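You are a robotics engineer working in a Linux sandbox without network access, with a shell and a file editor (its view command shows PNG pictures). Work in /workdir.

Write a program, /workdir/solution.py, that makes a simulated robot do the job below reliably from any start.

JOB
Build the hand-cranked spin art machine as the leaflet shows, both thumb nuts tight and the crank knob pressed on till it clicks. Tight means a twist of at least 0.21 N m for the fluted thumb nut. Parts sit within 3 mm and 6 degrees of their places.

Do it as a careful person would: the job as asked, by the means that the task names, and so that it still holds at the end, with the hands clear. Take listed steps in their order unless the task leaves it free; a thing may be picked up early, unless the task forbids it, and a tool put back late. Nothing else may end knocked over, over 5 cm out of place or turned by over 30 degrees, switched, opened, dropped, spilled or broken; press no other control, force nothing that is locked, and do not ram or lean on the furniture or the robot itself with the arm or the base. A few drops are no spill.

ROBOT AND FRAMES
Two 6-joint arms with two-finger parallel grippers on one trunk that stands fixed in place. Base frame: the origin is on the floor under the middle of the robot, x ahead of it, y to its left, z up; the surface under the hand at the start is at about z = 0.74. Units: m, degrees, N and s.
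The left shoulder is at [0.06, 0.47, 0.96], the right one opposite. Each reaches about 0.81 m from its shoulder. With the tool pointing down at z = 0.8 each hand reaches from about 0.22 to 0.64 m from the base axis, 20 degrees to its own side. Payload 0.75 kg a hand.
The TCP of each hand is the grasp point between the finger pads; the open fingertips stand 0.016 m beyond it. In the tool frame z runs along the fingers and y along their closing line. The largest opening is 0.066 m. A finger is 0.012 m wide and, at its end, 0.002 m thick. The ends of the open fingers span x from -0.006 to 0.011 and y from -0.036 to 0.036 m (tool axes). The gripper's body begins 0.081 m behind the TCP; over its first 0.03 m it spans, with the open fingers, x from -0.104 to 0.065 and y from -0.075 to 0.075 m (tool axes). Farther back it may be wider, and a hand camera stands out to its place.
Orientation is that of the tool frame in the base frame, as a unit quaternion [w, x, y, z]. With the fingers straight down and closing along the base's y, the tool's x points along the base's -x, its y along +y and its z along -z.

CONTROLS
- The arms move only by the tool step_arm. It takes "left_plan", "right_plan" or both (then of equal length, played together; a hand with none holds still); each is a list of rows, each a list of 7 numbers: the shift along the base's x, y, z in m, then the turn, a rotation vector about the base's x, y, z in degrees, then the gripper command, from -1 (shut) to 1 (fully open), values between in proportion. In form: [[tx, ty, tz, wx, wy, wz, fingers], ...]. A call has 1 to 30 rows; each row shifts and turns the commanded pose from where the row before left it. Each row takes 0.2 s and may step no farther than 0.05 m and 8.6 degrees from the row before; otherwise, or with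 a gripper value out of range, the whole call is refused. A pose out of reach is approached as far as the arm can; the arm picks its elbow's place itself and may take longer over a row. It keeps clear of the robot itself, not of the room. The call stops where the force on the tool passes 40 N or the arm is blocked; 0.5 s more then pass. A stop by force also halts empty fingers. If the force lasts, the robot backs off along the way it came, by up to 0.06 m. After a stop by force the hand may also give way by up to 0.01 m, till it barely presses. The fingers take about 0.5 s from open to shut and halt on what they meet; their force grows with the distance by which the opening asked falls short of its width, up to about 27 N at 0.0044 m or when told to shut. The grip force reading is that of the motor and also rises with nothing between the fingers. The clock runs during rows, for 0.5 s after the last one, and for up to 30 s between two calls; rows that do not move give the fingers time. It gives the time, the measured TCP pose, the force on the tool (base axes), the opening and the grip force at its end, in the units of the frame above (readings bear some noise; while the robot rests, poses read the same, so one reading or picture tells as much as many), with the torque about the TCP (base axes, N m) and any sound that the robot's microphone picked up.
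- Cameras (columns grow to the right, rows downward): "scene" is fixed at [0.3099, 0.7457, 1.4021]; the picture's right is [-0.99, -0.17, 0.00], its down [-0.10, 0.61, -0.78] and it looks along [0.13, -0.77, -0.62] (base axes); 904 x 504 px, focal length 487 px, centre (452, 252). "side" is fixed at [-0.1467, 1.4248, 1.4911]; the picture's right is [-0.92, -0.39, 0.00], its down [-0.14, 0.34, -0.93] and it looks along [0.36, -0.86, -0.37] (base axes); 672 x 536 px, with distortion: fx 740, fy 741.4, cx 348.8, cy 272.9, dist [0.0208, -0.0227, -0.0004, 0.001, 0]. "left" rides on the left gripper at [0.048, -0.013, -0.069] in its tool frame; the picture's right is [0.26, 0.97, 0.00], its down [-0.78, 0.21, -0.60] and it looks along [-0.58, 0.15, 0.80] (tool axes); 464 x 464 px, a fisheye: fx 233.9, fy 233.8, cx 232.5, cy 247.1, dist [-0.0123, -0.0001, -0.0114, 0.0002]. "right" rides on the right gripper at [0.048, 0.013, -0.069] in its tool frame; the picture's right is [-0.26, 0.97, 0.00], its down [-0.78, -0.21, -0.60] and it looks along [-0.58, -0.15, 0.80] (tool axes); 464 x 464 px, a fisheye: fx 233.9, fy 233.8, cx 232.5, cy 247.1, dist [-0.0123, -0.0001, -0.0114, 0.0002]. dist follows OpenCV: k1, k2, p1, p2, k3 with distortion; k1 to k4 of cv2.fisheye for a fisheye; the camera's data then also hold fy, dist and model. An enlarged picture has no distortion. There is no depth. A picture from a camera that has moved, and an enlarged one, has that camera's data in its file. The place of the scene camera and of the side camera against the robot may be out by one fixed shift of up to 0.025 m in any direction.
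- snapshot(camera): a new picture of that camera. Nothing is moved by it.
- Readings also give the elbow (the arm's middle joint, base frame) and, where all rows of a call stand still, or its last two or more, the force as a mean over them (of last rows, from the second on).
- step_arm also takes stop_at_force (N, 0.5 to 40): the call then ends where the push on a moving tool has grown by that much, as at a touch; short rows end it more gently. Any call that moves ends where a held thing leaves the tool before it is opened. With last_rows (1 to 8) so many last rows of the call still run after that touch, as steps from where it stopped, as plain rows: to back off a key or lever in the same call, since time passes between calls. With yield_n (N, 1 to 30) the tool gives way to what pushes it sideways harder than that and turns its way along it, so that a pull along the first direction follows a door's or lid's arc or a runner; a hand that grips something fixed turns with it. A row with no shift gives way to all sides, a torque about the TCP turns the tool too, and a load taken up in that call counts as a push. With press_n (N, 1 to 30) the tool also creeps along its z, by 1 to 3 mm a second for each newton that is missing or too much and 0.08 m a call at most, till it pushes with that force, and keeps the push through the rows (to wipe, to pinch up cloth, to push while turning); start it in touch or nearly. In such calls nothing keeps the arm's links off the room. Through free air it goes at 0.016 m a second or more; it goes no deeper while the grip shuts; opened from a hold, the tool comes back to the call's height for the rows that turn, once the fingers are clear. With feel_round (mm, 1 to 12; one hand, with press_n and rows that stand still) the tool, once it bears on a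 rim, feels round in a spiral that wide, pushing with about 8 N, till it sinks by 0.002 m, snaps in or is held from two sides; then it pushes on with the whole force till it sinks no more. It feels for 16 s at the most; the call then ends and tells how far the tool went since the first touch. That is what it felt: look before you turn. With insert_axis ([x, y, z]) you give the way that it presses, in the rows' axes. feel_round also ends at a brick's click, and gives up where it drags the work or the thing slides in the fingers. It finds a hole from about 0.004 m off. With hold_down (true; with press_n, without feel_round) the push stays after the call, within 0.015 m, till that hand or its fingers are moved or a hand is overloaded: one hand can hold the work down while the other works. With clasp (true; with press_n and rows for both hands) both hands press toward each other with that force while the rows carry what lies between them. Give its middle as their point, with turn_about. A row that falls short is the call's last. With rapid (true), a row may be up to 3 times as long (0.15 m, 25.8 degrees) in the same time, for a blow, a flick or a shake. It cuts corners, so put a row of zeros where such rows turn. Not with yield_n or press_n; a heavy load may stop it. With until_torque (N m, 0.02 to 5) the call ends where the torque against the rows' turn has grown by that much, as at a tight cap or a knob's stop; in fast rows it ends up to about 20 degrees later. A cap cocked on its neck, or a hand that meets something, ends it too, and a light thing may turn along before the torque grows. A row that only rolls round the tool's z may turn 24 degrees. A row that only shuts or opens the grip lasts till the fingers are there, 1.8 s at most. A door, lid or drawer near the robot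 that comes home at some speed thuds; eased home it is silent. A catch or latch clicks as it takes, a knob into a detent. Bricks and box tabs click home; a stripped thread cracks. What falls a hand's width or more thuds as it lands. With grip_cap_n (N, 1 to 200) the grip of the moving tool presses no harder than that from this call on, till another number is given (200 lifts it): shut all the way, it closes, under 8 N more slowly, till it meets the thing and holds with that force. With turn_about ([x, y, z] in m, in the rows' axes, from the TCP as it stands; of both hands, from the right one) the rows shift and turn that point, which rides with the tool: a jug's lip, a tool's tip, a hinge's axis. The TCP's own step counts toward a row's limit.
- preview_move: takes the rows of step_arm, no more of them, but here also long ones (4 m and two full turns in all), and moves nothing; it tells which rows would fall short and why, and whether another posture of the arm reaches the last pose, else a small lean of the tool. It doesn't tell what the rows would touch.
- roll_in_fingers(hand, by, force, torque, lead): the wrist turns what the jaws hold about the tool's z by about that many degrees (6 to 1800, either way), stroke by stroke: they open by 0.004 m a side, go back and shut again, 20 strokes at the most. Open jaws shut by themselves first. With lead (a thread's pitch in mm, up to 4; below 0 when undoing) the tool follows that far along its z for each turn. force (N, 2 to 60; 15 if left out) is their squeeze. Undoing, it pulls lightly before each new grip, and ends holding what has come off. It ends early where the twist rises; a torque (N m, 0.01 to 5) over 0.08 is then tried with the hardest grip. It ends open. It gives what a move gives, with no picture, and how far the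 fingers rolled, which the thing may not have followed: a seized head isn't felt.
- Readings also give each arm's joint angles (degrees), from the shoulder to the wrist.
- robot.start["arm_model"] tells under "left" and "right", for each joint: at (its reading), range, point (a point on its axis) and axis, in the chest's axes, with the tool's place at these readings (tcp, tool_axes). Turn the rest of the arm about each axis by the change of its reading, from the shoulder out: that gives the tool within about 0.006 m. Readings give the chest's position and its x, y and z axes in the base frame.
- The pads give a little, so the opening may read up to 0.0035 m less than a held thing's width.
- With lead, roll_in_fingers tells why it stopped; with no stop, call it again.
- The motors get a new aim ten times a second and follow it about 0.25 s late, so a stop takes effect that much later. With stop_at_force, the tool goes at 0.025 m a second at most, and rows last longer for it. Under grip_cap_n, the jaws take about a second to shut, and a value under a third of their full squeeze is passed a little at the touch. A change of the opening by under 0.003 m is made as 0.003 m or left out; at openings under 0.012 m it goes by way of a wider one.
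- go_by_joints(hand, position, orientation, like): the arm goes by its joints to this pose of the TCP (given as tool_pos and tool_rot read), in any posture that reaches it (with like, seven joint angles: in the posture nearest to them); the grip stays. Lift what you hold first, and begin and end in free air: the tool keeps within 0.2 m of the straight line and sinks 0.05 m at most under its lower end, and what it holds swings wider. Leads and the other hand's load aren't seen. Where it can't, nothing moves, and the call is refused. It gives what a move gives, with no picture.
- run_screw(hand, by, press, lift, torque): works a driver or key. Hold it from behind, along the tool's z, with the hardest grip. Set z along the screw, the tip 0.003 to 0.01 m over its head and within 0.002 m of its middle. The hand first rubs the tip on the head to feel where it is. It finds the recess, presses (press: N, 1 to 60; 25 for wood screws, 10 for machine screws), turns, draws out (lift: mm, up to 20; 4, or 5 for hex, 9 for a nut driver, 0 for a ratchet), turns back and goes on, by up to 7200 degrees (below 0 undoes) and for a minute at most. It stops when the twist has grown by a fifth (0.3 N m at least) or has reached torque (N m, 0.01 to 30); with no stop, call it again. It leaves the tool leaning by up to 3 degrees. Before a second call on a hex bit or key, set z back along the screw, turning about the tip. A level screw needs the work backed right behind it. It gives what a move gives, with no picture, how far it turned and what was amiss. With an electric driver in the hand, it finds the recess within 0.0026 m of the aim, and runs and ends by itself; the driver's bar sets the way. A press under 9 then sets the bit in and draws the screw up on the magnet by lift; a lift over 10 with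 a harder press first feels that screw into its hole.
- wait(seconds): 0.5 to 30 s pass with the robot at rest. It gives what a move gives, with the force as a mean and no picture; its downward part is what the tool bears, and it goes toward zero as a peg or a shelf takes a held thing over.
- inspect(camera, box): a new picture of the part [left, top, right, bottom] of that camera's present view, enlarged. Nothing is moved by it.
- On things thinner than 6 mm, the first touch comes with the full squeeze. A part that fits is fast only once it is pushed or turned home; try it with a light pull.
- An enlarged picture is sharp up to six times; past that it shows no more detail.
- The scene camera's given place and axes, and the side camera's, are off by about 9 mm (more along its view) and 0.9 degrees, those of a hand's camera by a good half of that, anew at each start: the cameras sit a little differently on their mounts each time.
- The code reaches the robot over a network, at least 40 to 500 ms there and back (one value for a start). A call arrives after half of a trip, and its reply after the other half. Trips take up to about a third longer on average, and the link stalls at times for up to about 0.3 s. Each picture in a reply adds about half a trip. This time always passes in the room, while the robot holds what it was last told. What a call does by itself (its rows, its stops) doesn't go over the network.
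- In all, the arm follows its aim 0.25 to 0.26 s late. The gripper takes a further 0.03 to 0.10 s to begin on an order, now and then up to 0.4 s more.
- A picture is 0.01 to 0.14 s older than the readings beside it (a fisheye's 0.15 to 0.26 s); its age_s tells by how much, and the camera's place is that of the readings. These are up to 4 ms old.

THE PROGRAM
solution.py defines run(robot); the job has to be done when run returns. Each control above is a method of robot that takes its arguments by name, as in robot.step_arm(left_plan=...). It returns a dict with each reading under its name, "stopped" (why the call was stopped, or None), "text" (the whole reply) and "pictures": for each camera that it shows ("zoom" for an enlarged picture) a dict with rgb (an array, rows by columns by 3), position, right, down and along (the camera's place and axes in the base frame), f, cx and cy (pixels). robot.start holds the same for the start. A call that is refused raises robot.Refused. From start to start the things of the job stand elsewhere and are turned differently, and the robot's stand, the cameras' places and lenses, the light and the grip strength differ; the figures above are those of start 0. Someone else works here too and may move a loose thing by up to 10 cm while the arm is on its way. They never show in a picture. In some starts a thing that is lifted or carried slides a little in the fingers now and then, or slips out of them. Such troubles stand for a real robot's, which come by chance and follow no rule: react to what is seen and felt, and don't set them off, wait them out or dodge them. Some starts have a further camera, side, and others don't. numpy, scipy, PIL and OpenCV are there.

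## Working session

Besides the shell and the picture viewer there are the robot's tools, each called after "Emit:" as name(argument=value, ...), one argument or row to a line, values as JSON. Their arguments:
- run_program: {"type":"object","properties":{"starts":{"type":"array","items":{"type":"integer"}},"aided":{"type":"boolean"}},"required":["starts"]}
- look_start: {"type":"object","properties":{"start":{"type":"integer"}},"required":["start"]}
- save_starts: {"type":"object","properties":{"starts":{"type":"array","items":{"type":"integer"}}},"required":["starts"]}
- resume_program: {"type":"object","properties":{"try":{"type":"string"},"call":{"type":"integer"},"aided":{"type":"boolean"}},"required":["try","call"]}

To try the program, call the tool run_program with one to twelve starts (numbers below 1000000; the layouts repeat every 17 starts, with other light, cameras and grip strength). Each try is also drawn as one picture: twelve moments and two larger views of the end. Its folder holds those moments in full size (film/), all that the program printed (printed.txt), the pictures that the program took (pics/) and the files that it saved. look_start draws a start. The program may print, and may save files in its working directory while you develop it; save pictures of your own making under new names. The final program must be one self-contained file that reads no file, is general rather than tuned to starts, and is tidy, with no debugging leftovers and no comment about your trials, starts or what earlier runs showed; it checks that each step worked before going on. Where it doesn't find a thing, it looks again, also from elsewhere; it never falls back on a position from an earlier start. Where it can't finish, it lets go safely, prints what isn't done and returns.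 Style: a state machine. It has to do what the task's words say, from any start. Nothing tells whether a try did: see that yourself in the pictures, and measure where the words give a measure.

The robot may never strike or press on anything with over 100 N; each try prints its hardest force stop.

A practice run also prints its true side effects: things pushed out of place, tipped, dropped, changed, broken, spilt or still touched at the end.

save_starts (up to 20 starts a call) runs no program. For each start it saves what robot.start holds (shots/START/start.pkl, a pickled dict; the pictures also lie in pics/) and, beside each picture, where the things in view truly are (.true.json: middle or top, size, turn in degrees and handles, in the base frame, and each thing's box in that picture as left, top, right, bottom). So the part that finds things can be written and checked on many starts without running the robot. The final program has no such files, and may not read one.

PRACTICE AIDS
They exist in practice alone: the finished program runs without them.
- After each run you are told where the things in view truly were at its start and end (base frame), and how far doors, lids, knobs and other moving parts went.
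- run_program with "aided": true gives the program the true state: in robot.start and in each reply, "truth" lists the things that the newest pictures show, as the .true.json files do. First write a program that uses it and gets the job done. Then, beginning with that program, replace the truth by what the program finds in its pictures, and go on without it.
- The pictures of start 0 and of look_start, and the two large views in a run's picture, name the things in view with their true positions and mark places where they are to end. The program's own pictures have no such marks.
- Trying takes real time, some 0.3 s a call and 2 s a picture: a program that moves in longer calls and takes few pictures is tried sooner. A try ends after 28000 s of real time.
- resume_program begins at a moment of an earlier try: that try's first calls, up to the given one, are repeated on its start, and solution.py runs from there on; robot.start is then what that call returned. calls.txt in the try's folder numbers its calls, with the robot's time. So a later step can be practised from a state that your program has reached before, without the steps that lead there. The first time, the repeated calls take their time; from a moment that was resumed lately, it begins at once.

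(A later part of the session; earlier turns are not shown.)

```bash
cd /workdir; ls; wc -l src/*.py; python3 dev/lg.py 025 | cut -c1-220 | head -120; tail -5 dev/mon.txt
```

```text
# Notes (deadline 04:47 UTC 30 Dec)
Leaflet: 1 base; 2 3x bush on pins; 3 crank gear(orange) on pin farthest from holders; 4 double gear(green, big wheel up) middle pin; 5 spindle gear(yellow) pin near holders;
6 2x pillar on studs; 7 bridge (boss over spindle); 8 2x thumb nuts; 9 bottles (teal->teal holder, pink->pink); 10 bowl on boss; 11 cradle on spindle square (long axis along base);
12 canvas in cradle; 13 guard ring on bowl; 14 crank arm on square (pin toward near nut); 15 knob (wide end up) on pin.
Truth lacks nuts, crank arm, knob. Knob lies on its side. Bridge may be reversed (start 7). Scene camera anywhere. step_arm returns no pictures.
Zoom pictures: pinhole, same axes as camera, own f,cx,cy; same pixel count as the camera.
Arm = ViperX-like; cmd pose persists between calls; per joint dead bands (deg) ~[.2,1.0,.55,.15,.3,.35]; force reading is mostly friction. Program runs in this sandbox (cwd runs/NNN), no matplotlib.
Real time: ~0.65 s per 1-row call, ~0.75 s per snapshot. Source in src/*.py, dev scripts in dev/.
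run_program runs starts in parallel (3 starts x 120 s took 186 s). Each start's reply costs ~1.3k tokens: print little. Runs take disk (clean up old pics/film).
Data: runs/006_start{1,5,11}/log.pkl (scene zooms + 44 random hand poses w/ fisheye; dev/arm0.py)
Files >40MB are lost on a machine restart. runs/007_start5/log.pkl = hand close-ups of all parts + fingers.
dev
pics
runs
shots
solution.py
src
start0
    99 src/a_geom.py
    54 src/b_kin.py
   175 src/c_solids.py
   114 src/d_parts.py
   310 src/e_vision.py
    93 src/f_belief.py
   261 src/g_arm.py
   180 src/h_find.py
   213 src/i_world.py
   108 src/j_space.py
   243 src/k_plan.py
   580 src/l_task.py
  2430 total
025_start0 |0@99 |1@136 |2@173 |3@207 |4@246 |5@280 |6@317 |7@348 |8@387 tow |9@456 
   526 ! step_arm | stopped in row 18 (right hand): the torque grew by the amount asked; the commanded pose is now the measured one [([0.
   |10@540 
   540(761s) SETBACK the nut can't be taken
   search 
   548(770s) SETBACK the nut can't be taken
   search 
   555(782s) SETBACK the nut can't be taken
   search 
   570(800s) END done 10 real 1170 cpu 59 rss 196
025_start10 |0@67 |1@100 feed17@142 |2@150 set_down feed10@214 |3@222 |4@262 feed11@302 |5@307 feed11@351 |6@356 |7@393 |8@429 |9@485 
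   552 ! step_arm | stopped in row 17 (right hand): the torque grew by the amount asked; the commanded pose is now the measured one [([0.
   |10@564 set_down 
   667 ! step_arm | stopped in row 17 (left hand): the torque grew by the amount asked; the commanded pose is now the measured one [([0.3
   680 ! step_arm | stopped in row 3 (left hand): the torque grew by the amount asked; the commanded pose is now the measured one [([0.39
   |11@693 set_down set_down |12@802 |13@847 
   884(1070s) SETBACK the bowl does not go on
   |14@905 |15@951 |16@986 
   1026(1229s) SETBACK the ring does not go on
   1032 ! step_arm left hand out of reach, approached as far as the arm can: row 2 (row 2: the arm would meet the other arm; short by 0.03
   1032(1235s) SETBACK stopped in row 3 (left hand): the force on the tool passed its limit at 40 N (the readings are from af
   1042 ! step_arm | stops so far: 2, the hardest at 40 N | stopped in row 2 (left hand): the force on the tool passed its limit at 40 N (
   1042(1242s) SETBACK stopped in row 2 (left hand): the force on the tool passed its limit at 40 N (the readings are from af
   1042(1242s) END done 16 real 2172 cpu 82 rss 172
025_start12 |0@75 |1@112 |2@148 |3@181 |4@216 |5@257 feed15@294 |6@300 |7@336 set_down |8@401 |9@452 
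   521 ! step_arm | stopped in row 17 (right hand): the torque grew by the amount asked; the commanded pose is now the measured one [([0.
   |10@532 set_down 
   635 ! step_arm | stopped in row 30 (left hand): the torque grew by the amount asked; the commanded pose is now the measured one [([0.3
   |11@646 set_down |12@714 |13@753 |14@789 feed10@831 
   831(1150s) SETBACK the cradle does not go on
   |15@849 feed20@894 
   894(1228s) SETBACK the canvas does not go on
   |16@916 |17@950 set_down |18@1021 
   1069 ! step_arm | heard: snap [([0.3828, -0.1247, 0.8684], [3.0, 0.8, 26.7])]
   |19@1075 
   1085(1512s) END done 19 real 2561 cpu 112 rss 211
025_start2 |0@65 |1@103 |2@139 |3@172 |4@210 
   245(327s) SETBACK the double gear does not go home
   |5@271 |6@316 |7@350 |8@388 |9@430 
   497 ! step_arm | stopped in row 18 (right hand): the torque grew by the amount asked; the commanded pose is now the measured one [([0.
   508 ! step_arm | stopped in row 5 (right hand): the held thing left the tool; the commanded pose is now the measured one [([0.3991, -0
   525(700s) SETBACK the nut is not in its seat
   540 ! step_arm | stopped in row 3 (right hand): the torque grew by the amount asked; the commanded pose is now the measured one [([0.3
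   552 ! step_arm | stopped in row 7 (right hand): the torque grew by the amount asked; the commanded pose is now the measured one [([0.3
   |10@564 set_down 
   661 ! step_arm | stopped in row 17 (left hand): the torque grew by the amount asked; the commanded pose is now the measured one [([0.3
   |11@672 set_down |12@742 |13@781 |14@821 feed29@882 |15@888 |16@920 |17@956 set_down search search search 
   1132(1491s) END done 17 real 2451 cpu 115 rss 200
025_start3 |0@96 |1@132 |2@172 search |3@217 |4@251 feed10@291 |5@296 |6@333 |7@370 |8@406 tow |9@473 
   539 ! step_arm | stopped in row 18 (right hand): the torque grew by the amount asked; the commanded pose is now the measured one [([0.
   |10@555 set_down 
   657 ! step_arm | stopped in row 14 (left hand): the torque grew by the amount asked; the commanded pose is now the measured one [([0.4
   |11@668 set_down feed10@743 
   751(985s) SETBACK the teal bottle does not go home
   |12@771 set_down |13@841 search 
   881(1141s) SETBACK the bowl does not go on
   |14@902 feed24@960 
   960(1234s) SETBACK the cradle does not go on
   981(1265s) SETBACK the cradle does not go home
   981(1265s) END done 14 real 2132 cpu 99 rss 195
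025_start4 |0@73 |1@109 |2@144 feed12@186 |3@191 |4@227 |5@266 feed26@320 |6@325 |7@361 |8@394 |9@443 
   507 ! step_arm | stopped in row 7 (right hand): the torque grew by the amount asked; the commanded pose is now the measured one [([0.4
   |10@520 set_down 
   621 ! step_arm | stopped in row 15 (left hand): the torque grew by the amount asked; the commanded pose is now the measured one [([0.4
   636 ! step_arm | stopped in row 3 (left hand): the torque grew by the amount asked; the commanded pose is now the measured one [([0.45
   |11@649 set_down |12@726 
   742(1065s) SETBACK the pink bottle has slipped
   search |13@785 
   827(1182s) SETBACK the bowl does not go on
   |14@849 |15@887 |16@922 |17@961 set_down |18@1035 set_down 
   1118 ! step_arm | heard: snap [([0.4478, -0.1816, 0.8675], [4.3, 2.4, 20.2])]
   |19@1124 
   1162(1678s) END done 19 real 2663 cpu 125 rss 197
025_start6 |0@68 |1@108 |2@145 |3@181 |4@223 |5@261 |6@301 |7@340 |8@377 
   426(495s) SETBACK the bridge does not go home
   |9@457 
   522 ! step_arm | stopped in row 17 (right hand): the torque grew by the amount asked; the commanded pose is now the measured one [([0.
   |10@537 set_down 
   643 ! step_arm | stopped in row 14 (left hand): the torque grew by the amount asked; the commanded pose is now the measured one [([0.4
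   |11@655 set_down 
   726(907s) SETBACK the teal bottle does not go home
   feed12@748 |12@754 set_down |13@832 |14@871 set_down feed14@953 
   953(1176s) SETBACK the cradle does not go on
   |15@977 set_down |16@1052 |17@1089 |18@1129 set_down 
   1217 ! step_arm | heard: snap [([0.4878, -0.124, 0.8686], [7.9, 6.7, 18.9])]
   |19@1223 
   1237(1527s) END done 19 real 2446 cpu 106 rss 207
025_start7 |0@66 |1@105 |2@137 |3@172 |4@207 feed11@253 |5@258 feed11@304 |6@309 |7@350 |8@383 |9@436 
   506 ! step_arm | stopped in row 12 (right hand): the torque grew by the amount asked; the commanded pose is now the measured one [([0.
   |10@517 
   588 ! step_arm | stopped in row 19 (left hand): the torque grew by the amount asked; the commanded pose is now the measured one [([0.3
   603 ! step_arm | stopped in row 3 (left hand): the torque grew by the amount asked; the commanded pose is now the measured one [([0.35
   |11@615 set_down |12@688 set_down |13@756 |14@792 feed17@846 
   846(1225s) SETBACK the cradle does not go on
   863(1245s) SETBACK the cradle does not go on
   |15@882 |16@917 |17@958 |18@1003 set_down nohold@1063 feed18@1086 
   1105(1581s) SETBACK the knob is not in its seat
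   search 
   1112(1589s) SETBACK the knob can't be taken
   1112(1589s) END done 18 real 2885 cpu 101 rss 188
025_start8 |0@70 |1@112 |2@149 |3@183 |4@221 |5@252 |6@293 |7@325 |8@365 feed12@403 |9@428 
   499 ! step_arm | stopped in row 24 (right hand): the torque grew by the amount asked; the commanded pose is now the measured one [([0.
   |10@512 set_down set_down set_down 
   669 ! step_arm | stopped in row 28 (left hand): the torque grew by the amount asked; the commanded pose is now the measured one [([0.3
   |11@683 set_down feed13@758 |12@763 |13@806 |14@841 |15@880 |16@913 
   947(1433s) SETBACK the ring does not go on
   |17@963 set_down |18@1043 set_down 
   1134 ! step_arm | heard: snap [([0.3966, -0.2331, 0.8674], [3.8, 1.5, 15.7])]
   |19@1140 
   1156(1756s) SETBACK the cradle is not where it was
   1174(1786s) SETBACK the cradle is not where it was
   1192(1815s) SETBACK the cradle is not where it was
   1192(1815s) END done 19 real 2742 cpu 137 rss 197
025_start9 |0@70 |1@103 |2@147 |3@187 |4@224 |5@258 
   298(338s) SETBACK the spindle gear does not go home
   317(358s) SETBACK the spindle gear does not go home
   feed13@339 
   347(390s) SETBACK the spindle gear does not go home
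   |6@376 |7@410 |8@441 |9@496 
   565 ! step_arm | stopped in row 22 (right hand): the torque grew by the amount asked; the commanded pose is now the measured one [([0.tail: cannot open 'dev/mon.txt' for reading: No such file or directory
```

```bash
cd /workdir; cat src/l_task.py
```

```text
from k_plan import *


# ---------------------------------------------------------------- the job

# A part, what it goes on, its seat there (mm), the heights over the seat at which it meets a guide (mm),
# and the angle after which it looks the same again if it is to lie in line with the base.
Step = collections.namedtuple("Step", "kind support seat entries period")
STEPS = (*(Step("bush", "base", (x, 0, BUSH_FOOT), (33,), 0) for x in (CRANK_X, MIDDLE_X, SPINDLE_X)),
         Step("crank gear", "base", (CRANK_X, 0, GEAR_FOOT), (25,), 90),
         Step("double gear", "base", (MIDDLE_X, 0, GEAR_FOOT), (25,), 0),
         Step("spindle gear", "base", (SPINDLE_X, 0, GEAR_FOOT), (25,), 90),
         *(Step("pillar", "base", (x, 0, PLATE_TOP), (59,), 0) for x in (STUD_X, -STUD_X)),
         Step("bridge", "base", (0, 0, BRIDGE_FOOT), (37, 21), 0),
         *(Step("nut", "base", (x, 0, BRIDGE_TOP), (10,), 0) for x in (STUD_X, -STUD_X)),
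         Step("teal bottle", "base", (-STUD_X, HOLDER_Y, PLATE_TOP), (14.3,), 0),
         Step("pink bottle", "base", (-STUD_X, -HOLDER_Y, PLATE_TOP), (14.3,), 0),
         Step("bowl", "bridge", (SPINDLE_X, 0, 8), (12,), 0),
         Step("cradle", "spindle gear", (0, 0, 57.3), (12.7,), 180),
         Step("canvas", "cradle", (0, 0, 17), (7,), 0),
         Step("ring", "bowl", (0, 0, RING_FOOT), (8.4,), 0),
         Step("crank arm", "crank gear", (0, 0, 41.5), (12.5,), 360),
         Step("knob", "crank arm", (CRANK_THROW, 0, 12), (15.8,), 0))
TURNS = {"bridge": (0,), "cradle": (0, 90, 180, 270), "canvas": (0, 180), "crank arm": (0, 90, 180, 270)}
TURNING = (("crank arm", "knob", "knob", 360), ("cradle", "canvas", "cradle", 180))
LANDMARKS = ("bridge", "bowl", "ring")
PATIENCE = 12
PITCH, FLUTE, ROLL_END, STROKES, FULL_TWIST = 0.00125, 45, 154, 13, 0.4


class Builder:
    """The state machine. Each state is a method that gives the next state, or None at the end."""

    def __init__(self, robot):
        self.robot, self.world = robot, World(robot)
        self.arm = self.move = None
        self.done, self.tries, self.scouted, self.tight = 0, collections.Counter(), False, False

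    def run(self, state):
        while state:
            try:
                state = state()
            except (Setback, self.robot.Refused) as setback:
                self.trouble, state = setback, self.recover

    @property
    def step(self):
        return STEPS[min(self.done, len(STEPS) - 1)]

    @property
    def support(self):
        return self.world.first(self.step.support)

    @property
    def clicked(self):
        return any(arm.clicked for arm in self.world.arms.values())

    def count(self, what):
        self.tries[what] += 1
        return self.tries[what]

    # -- getting about

    def travel(self, arm, goal):
        for other in self.world.arms.values():
            if other is not arm:
                self.park(other)
        self.arm, arm.parked = arm, False
        arm.glide(Space(self.world).route(arm, goal))

    def park(self, arm):
        if not arm.parked:
            arm.glide(Space(self.world).route(arm, pose(tool_rotation(0), (0.25, 0.42 * SIDES[arm.side], 1.03))))
            arm.parked = True

    def view(self, arm, point, distance, heading=0, lean=0):
        """Brings the arm's camera to look at a point. Tells whether it can get there."""
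        goal = viewpoint(Space(self.world), arm, point, distance, heading, lean)
        if goal is not None:
            arm.asked = OPEN
            self.travel(arm, goal)
            arm.rest()
        return goal is not None

    def nearer_arm(self, point):
        return self.world.arms["left" if point[1] > 0 else "right"]

    # -- finding things

    def calibrate(self):
        """Each arm learns its errors from its own fingers and from the base."""
        world = self.world
        for arm in world.arms.values():
            arm.take_aim()
        for side, arm in world.arms.items():
            for x, y in ((0.43, 0.1), (0.43, -0.1), (0.35, 0.25), (0.5, 0.0), (0.35, -0.25)):
                if self.view(arm, (x, y * SIDES[side], TABLE_Z), 0.33, -15 * SIDES[side]) and arm.calibrate_mount() \
                        and (world.base in world.look(arm) if world.base else world.find_base(arm)):
                    break
            else:
                raise Setback("the base is not to be seen")
            for heading, lean, distance in ((-60, 15, 0.3), (15, 25, 0.27)):
                if self.view(arm, world.base.middle + (0, 0.05 * SIDES[side], 0), distance, heading * SIDES[side], lean):
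                    world.observe(arm, [arm.picture(), arm.close_up(world.base.points)], [world.base])
        return self.survey

    def vantages(self, wander=0.0):
        grid = np.array([(x, side * y, 0) for side in (-1, 1) for x, y in ((-0.1, 0.12), (0.15, 0.12), (0.15, 0.42), (-0.1, 0.42))])
        random = np.random.default_rng(self.count("vantages"))
        return [(self.world.base.pose[:3, 3] + offset + wander * random.uniform(-1, 1, 3) * (0.07, 0.12, 0),
                 wander * random.uniform(-70, 70)) for offset in grid]

    def scan(self, point, heading, distance, kinds):
        world, arm = self.world, self.nearer_arm(point)
        if self.view(arm, point, distance, heading):
            world.look(arm)
            if not world.leaflet:
                world.find_leaflet(arm)
            world.discover(arm, kinds or world.missing())

    def survey(self):
        for point, heading in self.vantages():
            self.scan(point, heading, 0.3, KIT)
        for point, heading in self.vantages(1.0):
            if self.world.missing():
                self.scan(point, heading, 0.25, None)
        return self.choose

    def search(self):
        """Looks for the part that is due, first round where it was, and from new places each time."""
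        world, kind = self.world, self.step.kind
        if self.count("search") > 5:
            raise Setback(f"the {kind} is not to be found")
        if self.tries["search"] > 1:
            world.fallen.add(kind)
        places = self.vantages(1.0)
        for lost in [thing for thing in world.things if thing.kind == kind and thing.doubted][-1:]:
            places.sort(key=lambda place: np.linalg.norm(place[0] - lost.middle))
            places = [(lost.middle, heading) for _, heading in places[:2]] + places
        for point, heading in places:
            if not world.loose(kind):
                self.scan(point, heading, 0.24, None)
        return self.choose

    def scout(self):
        """Looks at the square that the next part goes on."""
        gear = self.support
        top = apply(gear.pose, (0, 0, self.step.seat[2] / 1e3))
        for arm in sorted(self.world.arms.values(), key=lambda arm: -top[1] * SIDES[arm.side]):
            for heading in (-30, 15):
                if self.view(arm, top, 0.16, heading * SIDES[arm.side], 10):
                    self.world.observe(arm, [arm.picture()], self.landmarks())
                    self.scouted = self.world.find_square(arm, gear)
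                    if self.scouted:
                        return self.choose
        raise Setback(f"the square on the {gear.kind} is not to be seen")

    def landmarks(self):
        return [self.world.base] + [thing for thing in self.world.certain if thing.seat is not None and thing.kind not in SQUARES
                                    and thing.kind in (*LANDMARKS, self.step.support)]

    # -- choosing

    def seats(self, part):
        """The poses in which the part is in its place, and what it costs that they are out of line with the base."""
        step, support = self.step, self.support
        place = apply(support.pose, np.array(step.seat) / 1e3)
        angles = yaw(support.pose) + support.square + np.array(TURNS.get(step.kind, ANY_WAY), float)
        askew = np.abs(wrapped(angles - yaw(self.world.base.pose), step.period or 360)) * bool(step.period)
        return np.array([pose(rot_z(angle - part.square), place) for angle in angles]), np.minimum(askew / 15, 1) + askew / 90

    def best_move(self):
        parts = self.world.loose(self.step.kind)
        move = cheapest_move(clearing(self.world) if self.step.kind == "teal bottle" else ())
        if move is NO_MOVE:
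            move = plan(self.world, parts, *self.seats(parts[0]), self.step.entries[0] / 1e3 + 0.015)
        return move

    def choose(self):
        if self.done == len(STEPS):
            return self.straighten
        kind = self.step.kind
        if not self.world.loose(kind):
            return self.search
        if self.step.support in SQUARES and not self.scouted:
            return self.scout
        self.move = self.best_move()
        if kind == "bridge" and self.move.cost > 7 and self.count("tow") <= 2:
            return self.tow
        if self.move is NO_MOVE:
            for part in self.world.loose(kind):
                part.doubted = True
            raise Setback(f"the {kind} can't be taken")
        return self.approach

    # -- fetching

    def hover(self, arm, part, grasp):
        """Goes over a part and looks whether it is still there."""
        self.travel(arm, within_reach(arm, raised(part.pose @ grasp, HOVER)))
        arm.rest()
        self.world.look(arm)
        there = self.world.confirm(arm, part, self.round_pad(part, grasp))
        if not there:
            self.world.fallen |= {part.kind} if self.count("gone") > 1 else set()
            self.world.discover(arm, self.world.missing())
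        return there

    @staticmethod
    def round_pad(part, grasp):
        points = part.points
        return points[np.linalg.norm(points - apply(part.pose @ grasp, PAD), axis=1) < 0.065]

    def approach(self):
        move = self.move
        arm, part = move.arm, move.part
        arm.asked = opening_for(move.grasp.width)
        if not self.hover(arm, part, move.grasp.taken):
            return self.choose
        if part.kind in SQUARES and tilt(part.pose) < 20:
            self.world.find_square(arm, part)
        self.move = self.best_move() if self.world.loose(self.step.kind) else NO_MOVE
        if self.move.part is not part or self.move.arm is not arm:
            return self.choose if self.count("rethink") < PATIENCE else self.give_up
        off = difference(raised(part.pose @ self.move.grasp.taken, HOVER), arm.hand)
        arm.asked = opening_for(self.move.grasp.width)
        if np.linalg.norm(off[:2]) > 0.012 or np.linalg.norm(off[3:]) > 0.15:
            if not self.hover(arm, part, self.move.grasp.taken):
                return self.choose
        return self.take

    def reach_down(self, arm, part, grasp):
        """Lowers the fingers to a pose on the part, with a last look on the way."""
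        arm.home_in(within_reach(arm, raised(part.pose @ grasp, HOVER)), PAD, 0.003, tries=2)
        arm.line(raised(part.pose @ grasp, 0.012), 0.015)
        arm.rest()
        arm.picture()
        if not self.world.confirm(arm, part, self.round_pad(part, grasp)):
            raise Setback(f"the {part.kind} is not where it was")
        goal = part.pose @ grasp
        arm.line(raised(goal, 0.004), 0.006)
        arm.home_in(raised(goal, 0.004), PAD, 0.0012, 0.03, 3)
        arm.line(goal, 0.004, free=False)
        arm.home_in(goal, PAD, 0.0015, 0.03, 1, free=False)

    def take(self):
        arm, part, grasp = self.arm, self.move.part, self.move.grasp
        self.reach_down(arm, part, grasp.taken)
        arm.grip(0)
        if not self.grips():
            self.world.belief.reset(part, on_table(part))
            raise Setback(f"the fingers missed the {part.kind}")
        self.world.things.remove(part)
        arm.held, arm.grasp = part, grasp.held
        if part.kind == "nut" and self.depth_on_guide() and tilt(part.pose) < 5:
            return self.tighten
        self.lift()
        arm.rest()
        self.look_at_hold()
        return self.carry

    def depth_on_guide(self):
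        """How far down the held part is on the guide that leads to its seat."""
        arm = self.arm
        off = difference(arm.hand @ inv(arm.grasp), self.seats(arm.held)[0][0])
        return max(self.step.entries[0] / 1e3 - off[2], 0) * (np.linalg.norm(off[:2]) < 0.005)

    def lift(self):
        arm = self.arm
        arm.line(within_reach(arm, raised(arm.hand, 0.015 + self.depth_on_guide())), 0.008, free=False)

    def grips(self):
        return -0.006 < self.arm.opening - self.move.grasp.width < 0.003

    def look_at_hold(self, *also):
        arm = self.arm
        if not self.grips():
            raise Setback(f"the {arm.held.kind} has slipped")
        arm.own_things()
        views = [arm.picture(), arm.close_up(np.vstack([self.round_pad(arm.held, arm.grasp), *also]))]
        self.world.check_hold(arm, views)
        return views

    def tow(self):
        """Pulls the bridge nearer by a finger in its hole."""
        bridge = self.world.loose("bridge")[0]
        way = towing(self.world, bridge)
        if way:
            arm, hook, pull = way
            arm.asked = 0.02
            turned_before = bridge.pose[:3, 0]
            if self.hover(arm, bridge, hook) and turned_before @ bridge.pose[:3, 0] > 0.9:
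                arm.grip(0)
                self.reach_down(arm, bridge, hook)
                bridge.pose = bridge.pose @ shift(x=pull)
                self.world.belief.reset(bridge, spread([8, 8, 0.3], [0.3, 0.3, 4]))
                arm.line(bridge.pose @ hook, 0.01, free=False)
                arm.line(bridge.pose @ shift(x=-0.004) @ hook, free=False)
                arm.line(raised(arm.hand, HOVER), free=False)
                arm.asked = OPEN
                self.hover(arm, bridge, hook)
        return self.choose

    # -- placing

    @property
    def goal(self):
        move = self.move
        return self.seats(move.part)[0][move.seat] if move.spot is None else move.spot

    def hand_over_goal(self, height):
        return raised(self.goal, height) @ self.arm.grasp

    def carry(self):
        height = self.step.entries[0] / 1e3 if self.move.spot is None else 0.0
        self.travel(self.arm, within_reach(self.arm, self.hand_over_goal(height + 0.012)))
        return self.insert if self.move.spot is None else self.set_down

    @property
    def offset(self):
        """The twist that takes the held part from its goal to where it is."""
        return difference(self.arm.hand @ inv(self.arm.grasp), self.goal)

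    def sink(self, height, pace=0.005, free=False):
        """Lowers the part in one go till its foot is so high over its goal."""
        self.arm.line(self.hand_over_goal(height), pace, free=free)

    def feed(self, height, sway=0.0015, twist=0.0, patience=9, clear=np.inf):
        """Lowers the part in small steps, so that it presses lightly at most. Where it is held up, it is worked
        sideways and to and fro. Above the height `clear` it touches nothing. Tells whether it got down."""
        arm, bias, stalls, lowest = self.arm, np.zeros(2), 0, self.offset[2]
        lever = np.clip(arm.held.shape.radius, 0.04, 0.16)
        while self.offset[2] > height + 0.001 and stalls < patience:
            level = max(self.offset[2] - 0.002, height) - 0.0005 * min(stalls, 4)
            search = max(stalls - 2, 0)
            aside = bias + sway * min(search / 2, 1.5) * np.array([np.cos(2.4 * search), np.sin(2.4 * search)])
            turn = np.radians(twist) * min(stalls, 4) / 4 * (-1) ** stalls
            arm.nudge(twisted(self.goal, np.r_[aside, level, 0, 0, turn]) @ arm.grasp, inv(arm.grasp)[:3, 3], lever,
                      free=level > clear)
            stalls = stalls + 1 if self.offset[2] > lowest - 0.0008 else 0
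            lowest = min(lowest, self.offset[2]) if stalls == 0 else lowest
            bias = np.clip(bias - 0.6 * self.offset[:2], -0.002, 0.002) if stalls in (1, 2) else bias * 0.7
        return self.offset[2] <= height + 0.001

    def set_down(self):
        self.arm.rest()
        self.look_at_hold()
        self.sink(0.005)
        self.feed(0.0, 0.0, patience=2, clear=0.002)
        return self.release

    def line_up(self, entry):
        """Looks at the part and its seat, and brings the part's mouth right over its guide."""
        arm, world = self.arm, self.world
        arm.rest()
        guide = apply(self.goal, np.outer((0, entry), UP))
        views = self.look_at_hold(guide)
        world.observe(arm, views, self.landmarks())
        for height in (entry + 0.008, entry + 0.004):
            if self.offset[2] > height + 0.0015:
                self.sink(height, 0.004, free=True)
        arm.home_in(self.hand_over_goal(min(self.offset[2], entry + 0.004)), inv(arm.grasp)[:3, 3], 0.0009,
                    np.clip(arm.held.shape.radius, 0.04, 0.16), 3)

    def insert(self):
        step = self.step
        for arm in self.world.arms.values():
            arm.clicked = False
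        for entry in [entry / 1e3 for entry in step.entries]:
            self.line_up(entry)
            if step.kind == "nut":
                self.feed(entry - 0.003, patience=3, clear=entry)
                return self.tighten
            if not self.feed(max(entry - 0.006, 0.0), twist=4 * (step.kind in TURNS), clear=entry):
                raise Setback(f"the {step.kind} does not go on")
        if step.kind == "knob":
            self.feed(0.003, 0.0, patience=2)
            return self.release
        if self.offset[2] > 0.005:
            self.sink(0.002, 0.006)
        if not self.feed(0.001, 0.0005, 10 * ("gear" in step.kind), 7) and self.offset[2] > 0.0035:
            raise Setback(f"the {step.kind} does not go home")
        return self.release

    def let_go(self):
        """Opens the fingers and rises. The part is taken to stay where it was."""
        arm, part = self.arm, self.arm.held
        arm.own_things()
        arm.grip(opening_for(self.move.grasp.width))
        arm.held = None
        self.world.add(part, on_table(part))
        arm.line(within_reach(arm, raised(arm.hand, HOVER)), 0.012, free=False)

    def release(self):
        arm, part, goal = self.arm, self.arm.held, self.goal
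        self.let_go()
        if self.move.spot is not None:
            part.pose = goal
            self.hover(arm, part, self.move.grasp.held)
            return self.choose
        return self.press if part.kind == "knob" else self.check

    def tighten(self):
        """Screws the nut down stroke by stroke, briskly while it is high, till it takes the full twist."""
        arm, start, height, turned = self.arm, self.arm.hand, self.offset[2], 0.0
        for _ in range(STROKES):
            before = arm.rolled
            brisk = height - (turned + ROLL_END - before) / 360 * PITCH > 0.0006
            try:
                arm.roll(ROLL_END - before, 23.9 if brisk else 8, until_torque=0.2)
            except Stopped:
                arm.follow([arm.q], free=False)
                self.tight = self.twist_home()
            turned += arm.rolled - before
            if self.tight or not self.grips():
                break
            arm.grip(opening_for(self.move.grasp.width))
            arm.roll(-FLUTE * ((arm.rolled + ROLL_END + 8) // FLUTE), 23.9)
            lower = arm.joints_for(raised(start, -min(turned / 360 * PITCH, height)))
            arm.home_in(arm.hand_at(np.r_[lower[:5], arm.q[5]]), PAD, 0.001, tries=2, free=False)
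            arm.grip(0)
        self.let_go()
        return self.check

    def twist_home(self):
        """Turns on a little at a time. Tells whether the nut has taken the full twist."""
        arm = self.arm
        for _ in range(10):
            arm.roll(1.2, 2)
            if arm.twist > FULL_TWIST:
                break
        arm.rest(1.0)
        return arm.twist > FULL_TWIST - 0.06

    def withdraw(self):
        """Rises straight up from where the robot's own feeling left the hand."""
        arm = self.arm
        arm.aim = forward(arm.side, arm.q)[0]
        arm.send([raised(arm.aim, HOVER * k / 4) for k in range(1, 5)])
        arm.aim = forward(arm.side, arm.q - arm.sag(arm.q))[0]
        arm.take_aim()

    def press(self):
        """Pushes the knob down with the shut fingers, harder and harder till it clicks."""
        knob = self.move.part
        arm, touch = pressing(self.world, knob)
        arm.asked = OPEN
        self.travel(arm, within_reach(arm, raised(knob.pose @ touch, 0.03)))
        arm.rest()
        found, aside = self.measure(), np.zeros(2)
        if found.score < GOOD_FIT or np.linalg.norm(difference(found.pose, self.goal)[:2]) > 0.004:
            return self.check
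        top = pose(knob.pose[:3, :3], found.pose[:3, 3]) @ touch
        arm.grip(0)
        for height in (0.008, 0.003):
            arm.line(raised(top, height), 0.005)
        arm.home_in(raised(top, 0.003), (0, 0, TIP), 0.001, 0.03, 3)
        with contextlib.suppress(Stopped):
            for depth in np.arange(0.003, 0.06, 0.003):
                aside += 0.7 * arm.miss(top, (0, 0, TIP))[:2]
                arm.follow([arm.joints_for(shift(*aside, -depth) @ top)], free=False)
                if self.clicked or arm.force[2] > 36:
                    break
        arm.line(raised(arm.hand, 0.004), 0.002, free=False)
        arm.line(within_reach(arm, raised(arm.hand, 0.03)), 0.01, free=False)
        arm.grip(OPEN)
        return self.check

    def measure(self):
        """The part as one look finds it near its seat."""
        arm, world, part = self.arm, self.world, self.move.part
        part.pose = self.goal
        views = [arm.picture(), arm.close_up(self.round_pad(part, self.move.grasp.held))]
        world.observe(arm, views, self.landmarks())
        others, tries = [thing for thing in world.scene(arm) if thing is not part], []
        for height in np.arange(0, self.step.entries[0] / 1e3, 0.006):
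            tries.append(Thing(part.kind, raised(self.goal, height)))
            tries[-1].score = fit_alone(views, arm.camera, tries[-1], others, spread([1, 1, 3], [2, 2, 10]), 5).overall
            if tries[-1].score > GOOD_FIT + 0.15:
                break
        return max(tries, key=lambda thing: thing.score)

    def in_seat(self, found):
        off = difference(found.pose, self.goal)
        return found.score > GOOD_FIT and np.linalg.norm(off[:2]) < 0.003 and abs(off[2]) < 0.002 and tilt(found.pose) < 4

    def check(self):
        """Looks whether the part is in its seat, if need be from other sides. If it isn't, it counts as loose again."""
        arm, world, part = self.arm, self.world, self.move.part
        arm.rest()
        world.settle()
        looks = [self.measure()]
        for heading in (-45, 0):
            if not self.in_seat(looks[-1]) and self.view(arm, part.middle, 0.17 + part.shape.radius, heading * SIDES[arm.side], 25):
                looks.append(self.measure())
        if part.kind == "knob" and self.in_seat(looks[-1]) and not self.clicked:
            self.trouble = "the knob does not click"
            return self.press if self.count("press") < 3 else self.give_up
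        if not (self.in_seat(looks[-1]) or part.kind == "knob" and self.clicked) or part.kind == "nut" and not self.tight:
            found = max(looks, key=lambda thing: thing.score)
            part.pose, part.doubted = found.pose, found.score < GOOD_FIT
            world.belief.tie(part, world.base, spread([1, 1, 1.5], [1, 1, 5]))
            raise Setback(f"the {part.kind} is not in its seat")
        part.pose = pose(rot_z(yaw(looks[-1].pose)), (*looks[-1].pose[:2, 3], self.goal[2, 3]))
        part.seat = inv(world.base.pose) @ part.pose
        world.settle()
        self.done, self.tries, self.scouted, self.tight = self.done + 1, collections.Counter(), False, False
        return self.choose

    def straighten(self):
        """The press on the knob may have turned the works. Brings the crank, then the cradle, in line with the base."""
        world = self.world
        for wheel, rider, handle, period in TURNING:
            wheel, rider, handle = map(world.first, (wheel, rider, handle))
            arm = self.nearer_arm(wheel.middle - (0, 0.03, 0))
            for heading in (-30, 10):
                if self.view(arm, rider.middle, 0.2, heading * SIDES[arm.side], 5):
                    world.observe(arm, [arm.picture()], [world.base, *map(world.first, LANDMARKS)])
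                    if world.find_turn(arm, wheel, rider, range(-90, 90, 10)):
                        break
            askew = wrapped(yaw(wheel.pose) - yaw(world.base.pose), period)
            if abs(askew) > 3.5 and self.count(wheel.kind) <= 3:
                self.turn(handle, -askew, wheel.pose[:3, 3], (wheel, rider))
                return self.straighten
        return self.finish

    def turn(self, handle, degrees, axis, riders):
        """Grips a seated part and swings it about an upright axis."""
        move = cheapest_move(Planner(self.world, handle, [swung(handle.pose, degrees, axis)]).direct())
        if move is not NO_MOVE:
            arm, opening = move.arm, opening_for(move.grasp.width)
            arm.asked = opening
            self.travel(arm, within_reach(arm, raised(handle.pose @ move.grasp.held, HOVER)))
            arm.rest()
            self.world.observe(arm, [arm.picture()], [self.world.base, *map(self.world.first, LANDMARKS)])
            self.reach_down(arm, handle, move.grasp.held)
            arm.grip(0)
            start = arm.hand
            arm.glide([swung(start, angle, axis) for angle in np.linspace(0, degrees, 12)], 0.004, free=False)
            arm.home_in(swung(start, degrees, axis), PAD, 0.001, tries=2, free=False)
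            for thing in riders:
                thing.pose = swung(thing.pose, degrees, axis)
                thing.seat = inv(self.world.base.pose) @ thing.pose
            arm.grip(opening)
            arm.line(within_reach(arm, raised(arm.hand, HOVER)), 0.012, free=False)

    # -- ends

    def recover(self):
        arm = self.arm
        if self.count("setback") > PATIENCE or self.tries["search"] > 5:
            return self.give_up
        if not self.world.base:
            return self.calibrate
        if arm.held and self.grips():
            self.lift()
            return self.carry
        if arm.held:
            arm.own_things()
            arm.held.doubted = True
            self.world.add(arm.held, on_table(arm.held))
            self.world.fallen.add(arm.held.kind)
            arm.held = None
        arm.grip(max(arm.asked, opening_for(arm.opening)))
        self.withdraw()
        return self.choose

    def give_up(self):
        print("Not done:", ", ".join(step.kind for step in STEPS[self.done:]), f"({self.trouble})")
        return None

    def finish(self):
        for arm in self.world.arms.values():
            self.park(arm)
        return None


def run(robot):
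    builder = Builder(robot)
    builder.run(builder.calibrate)
```

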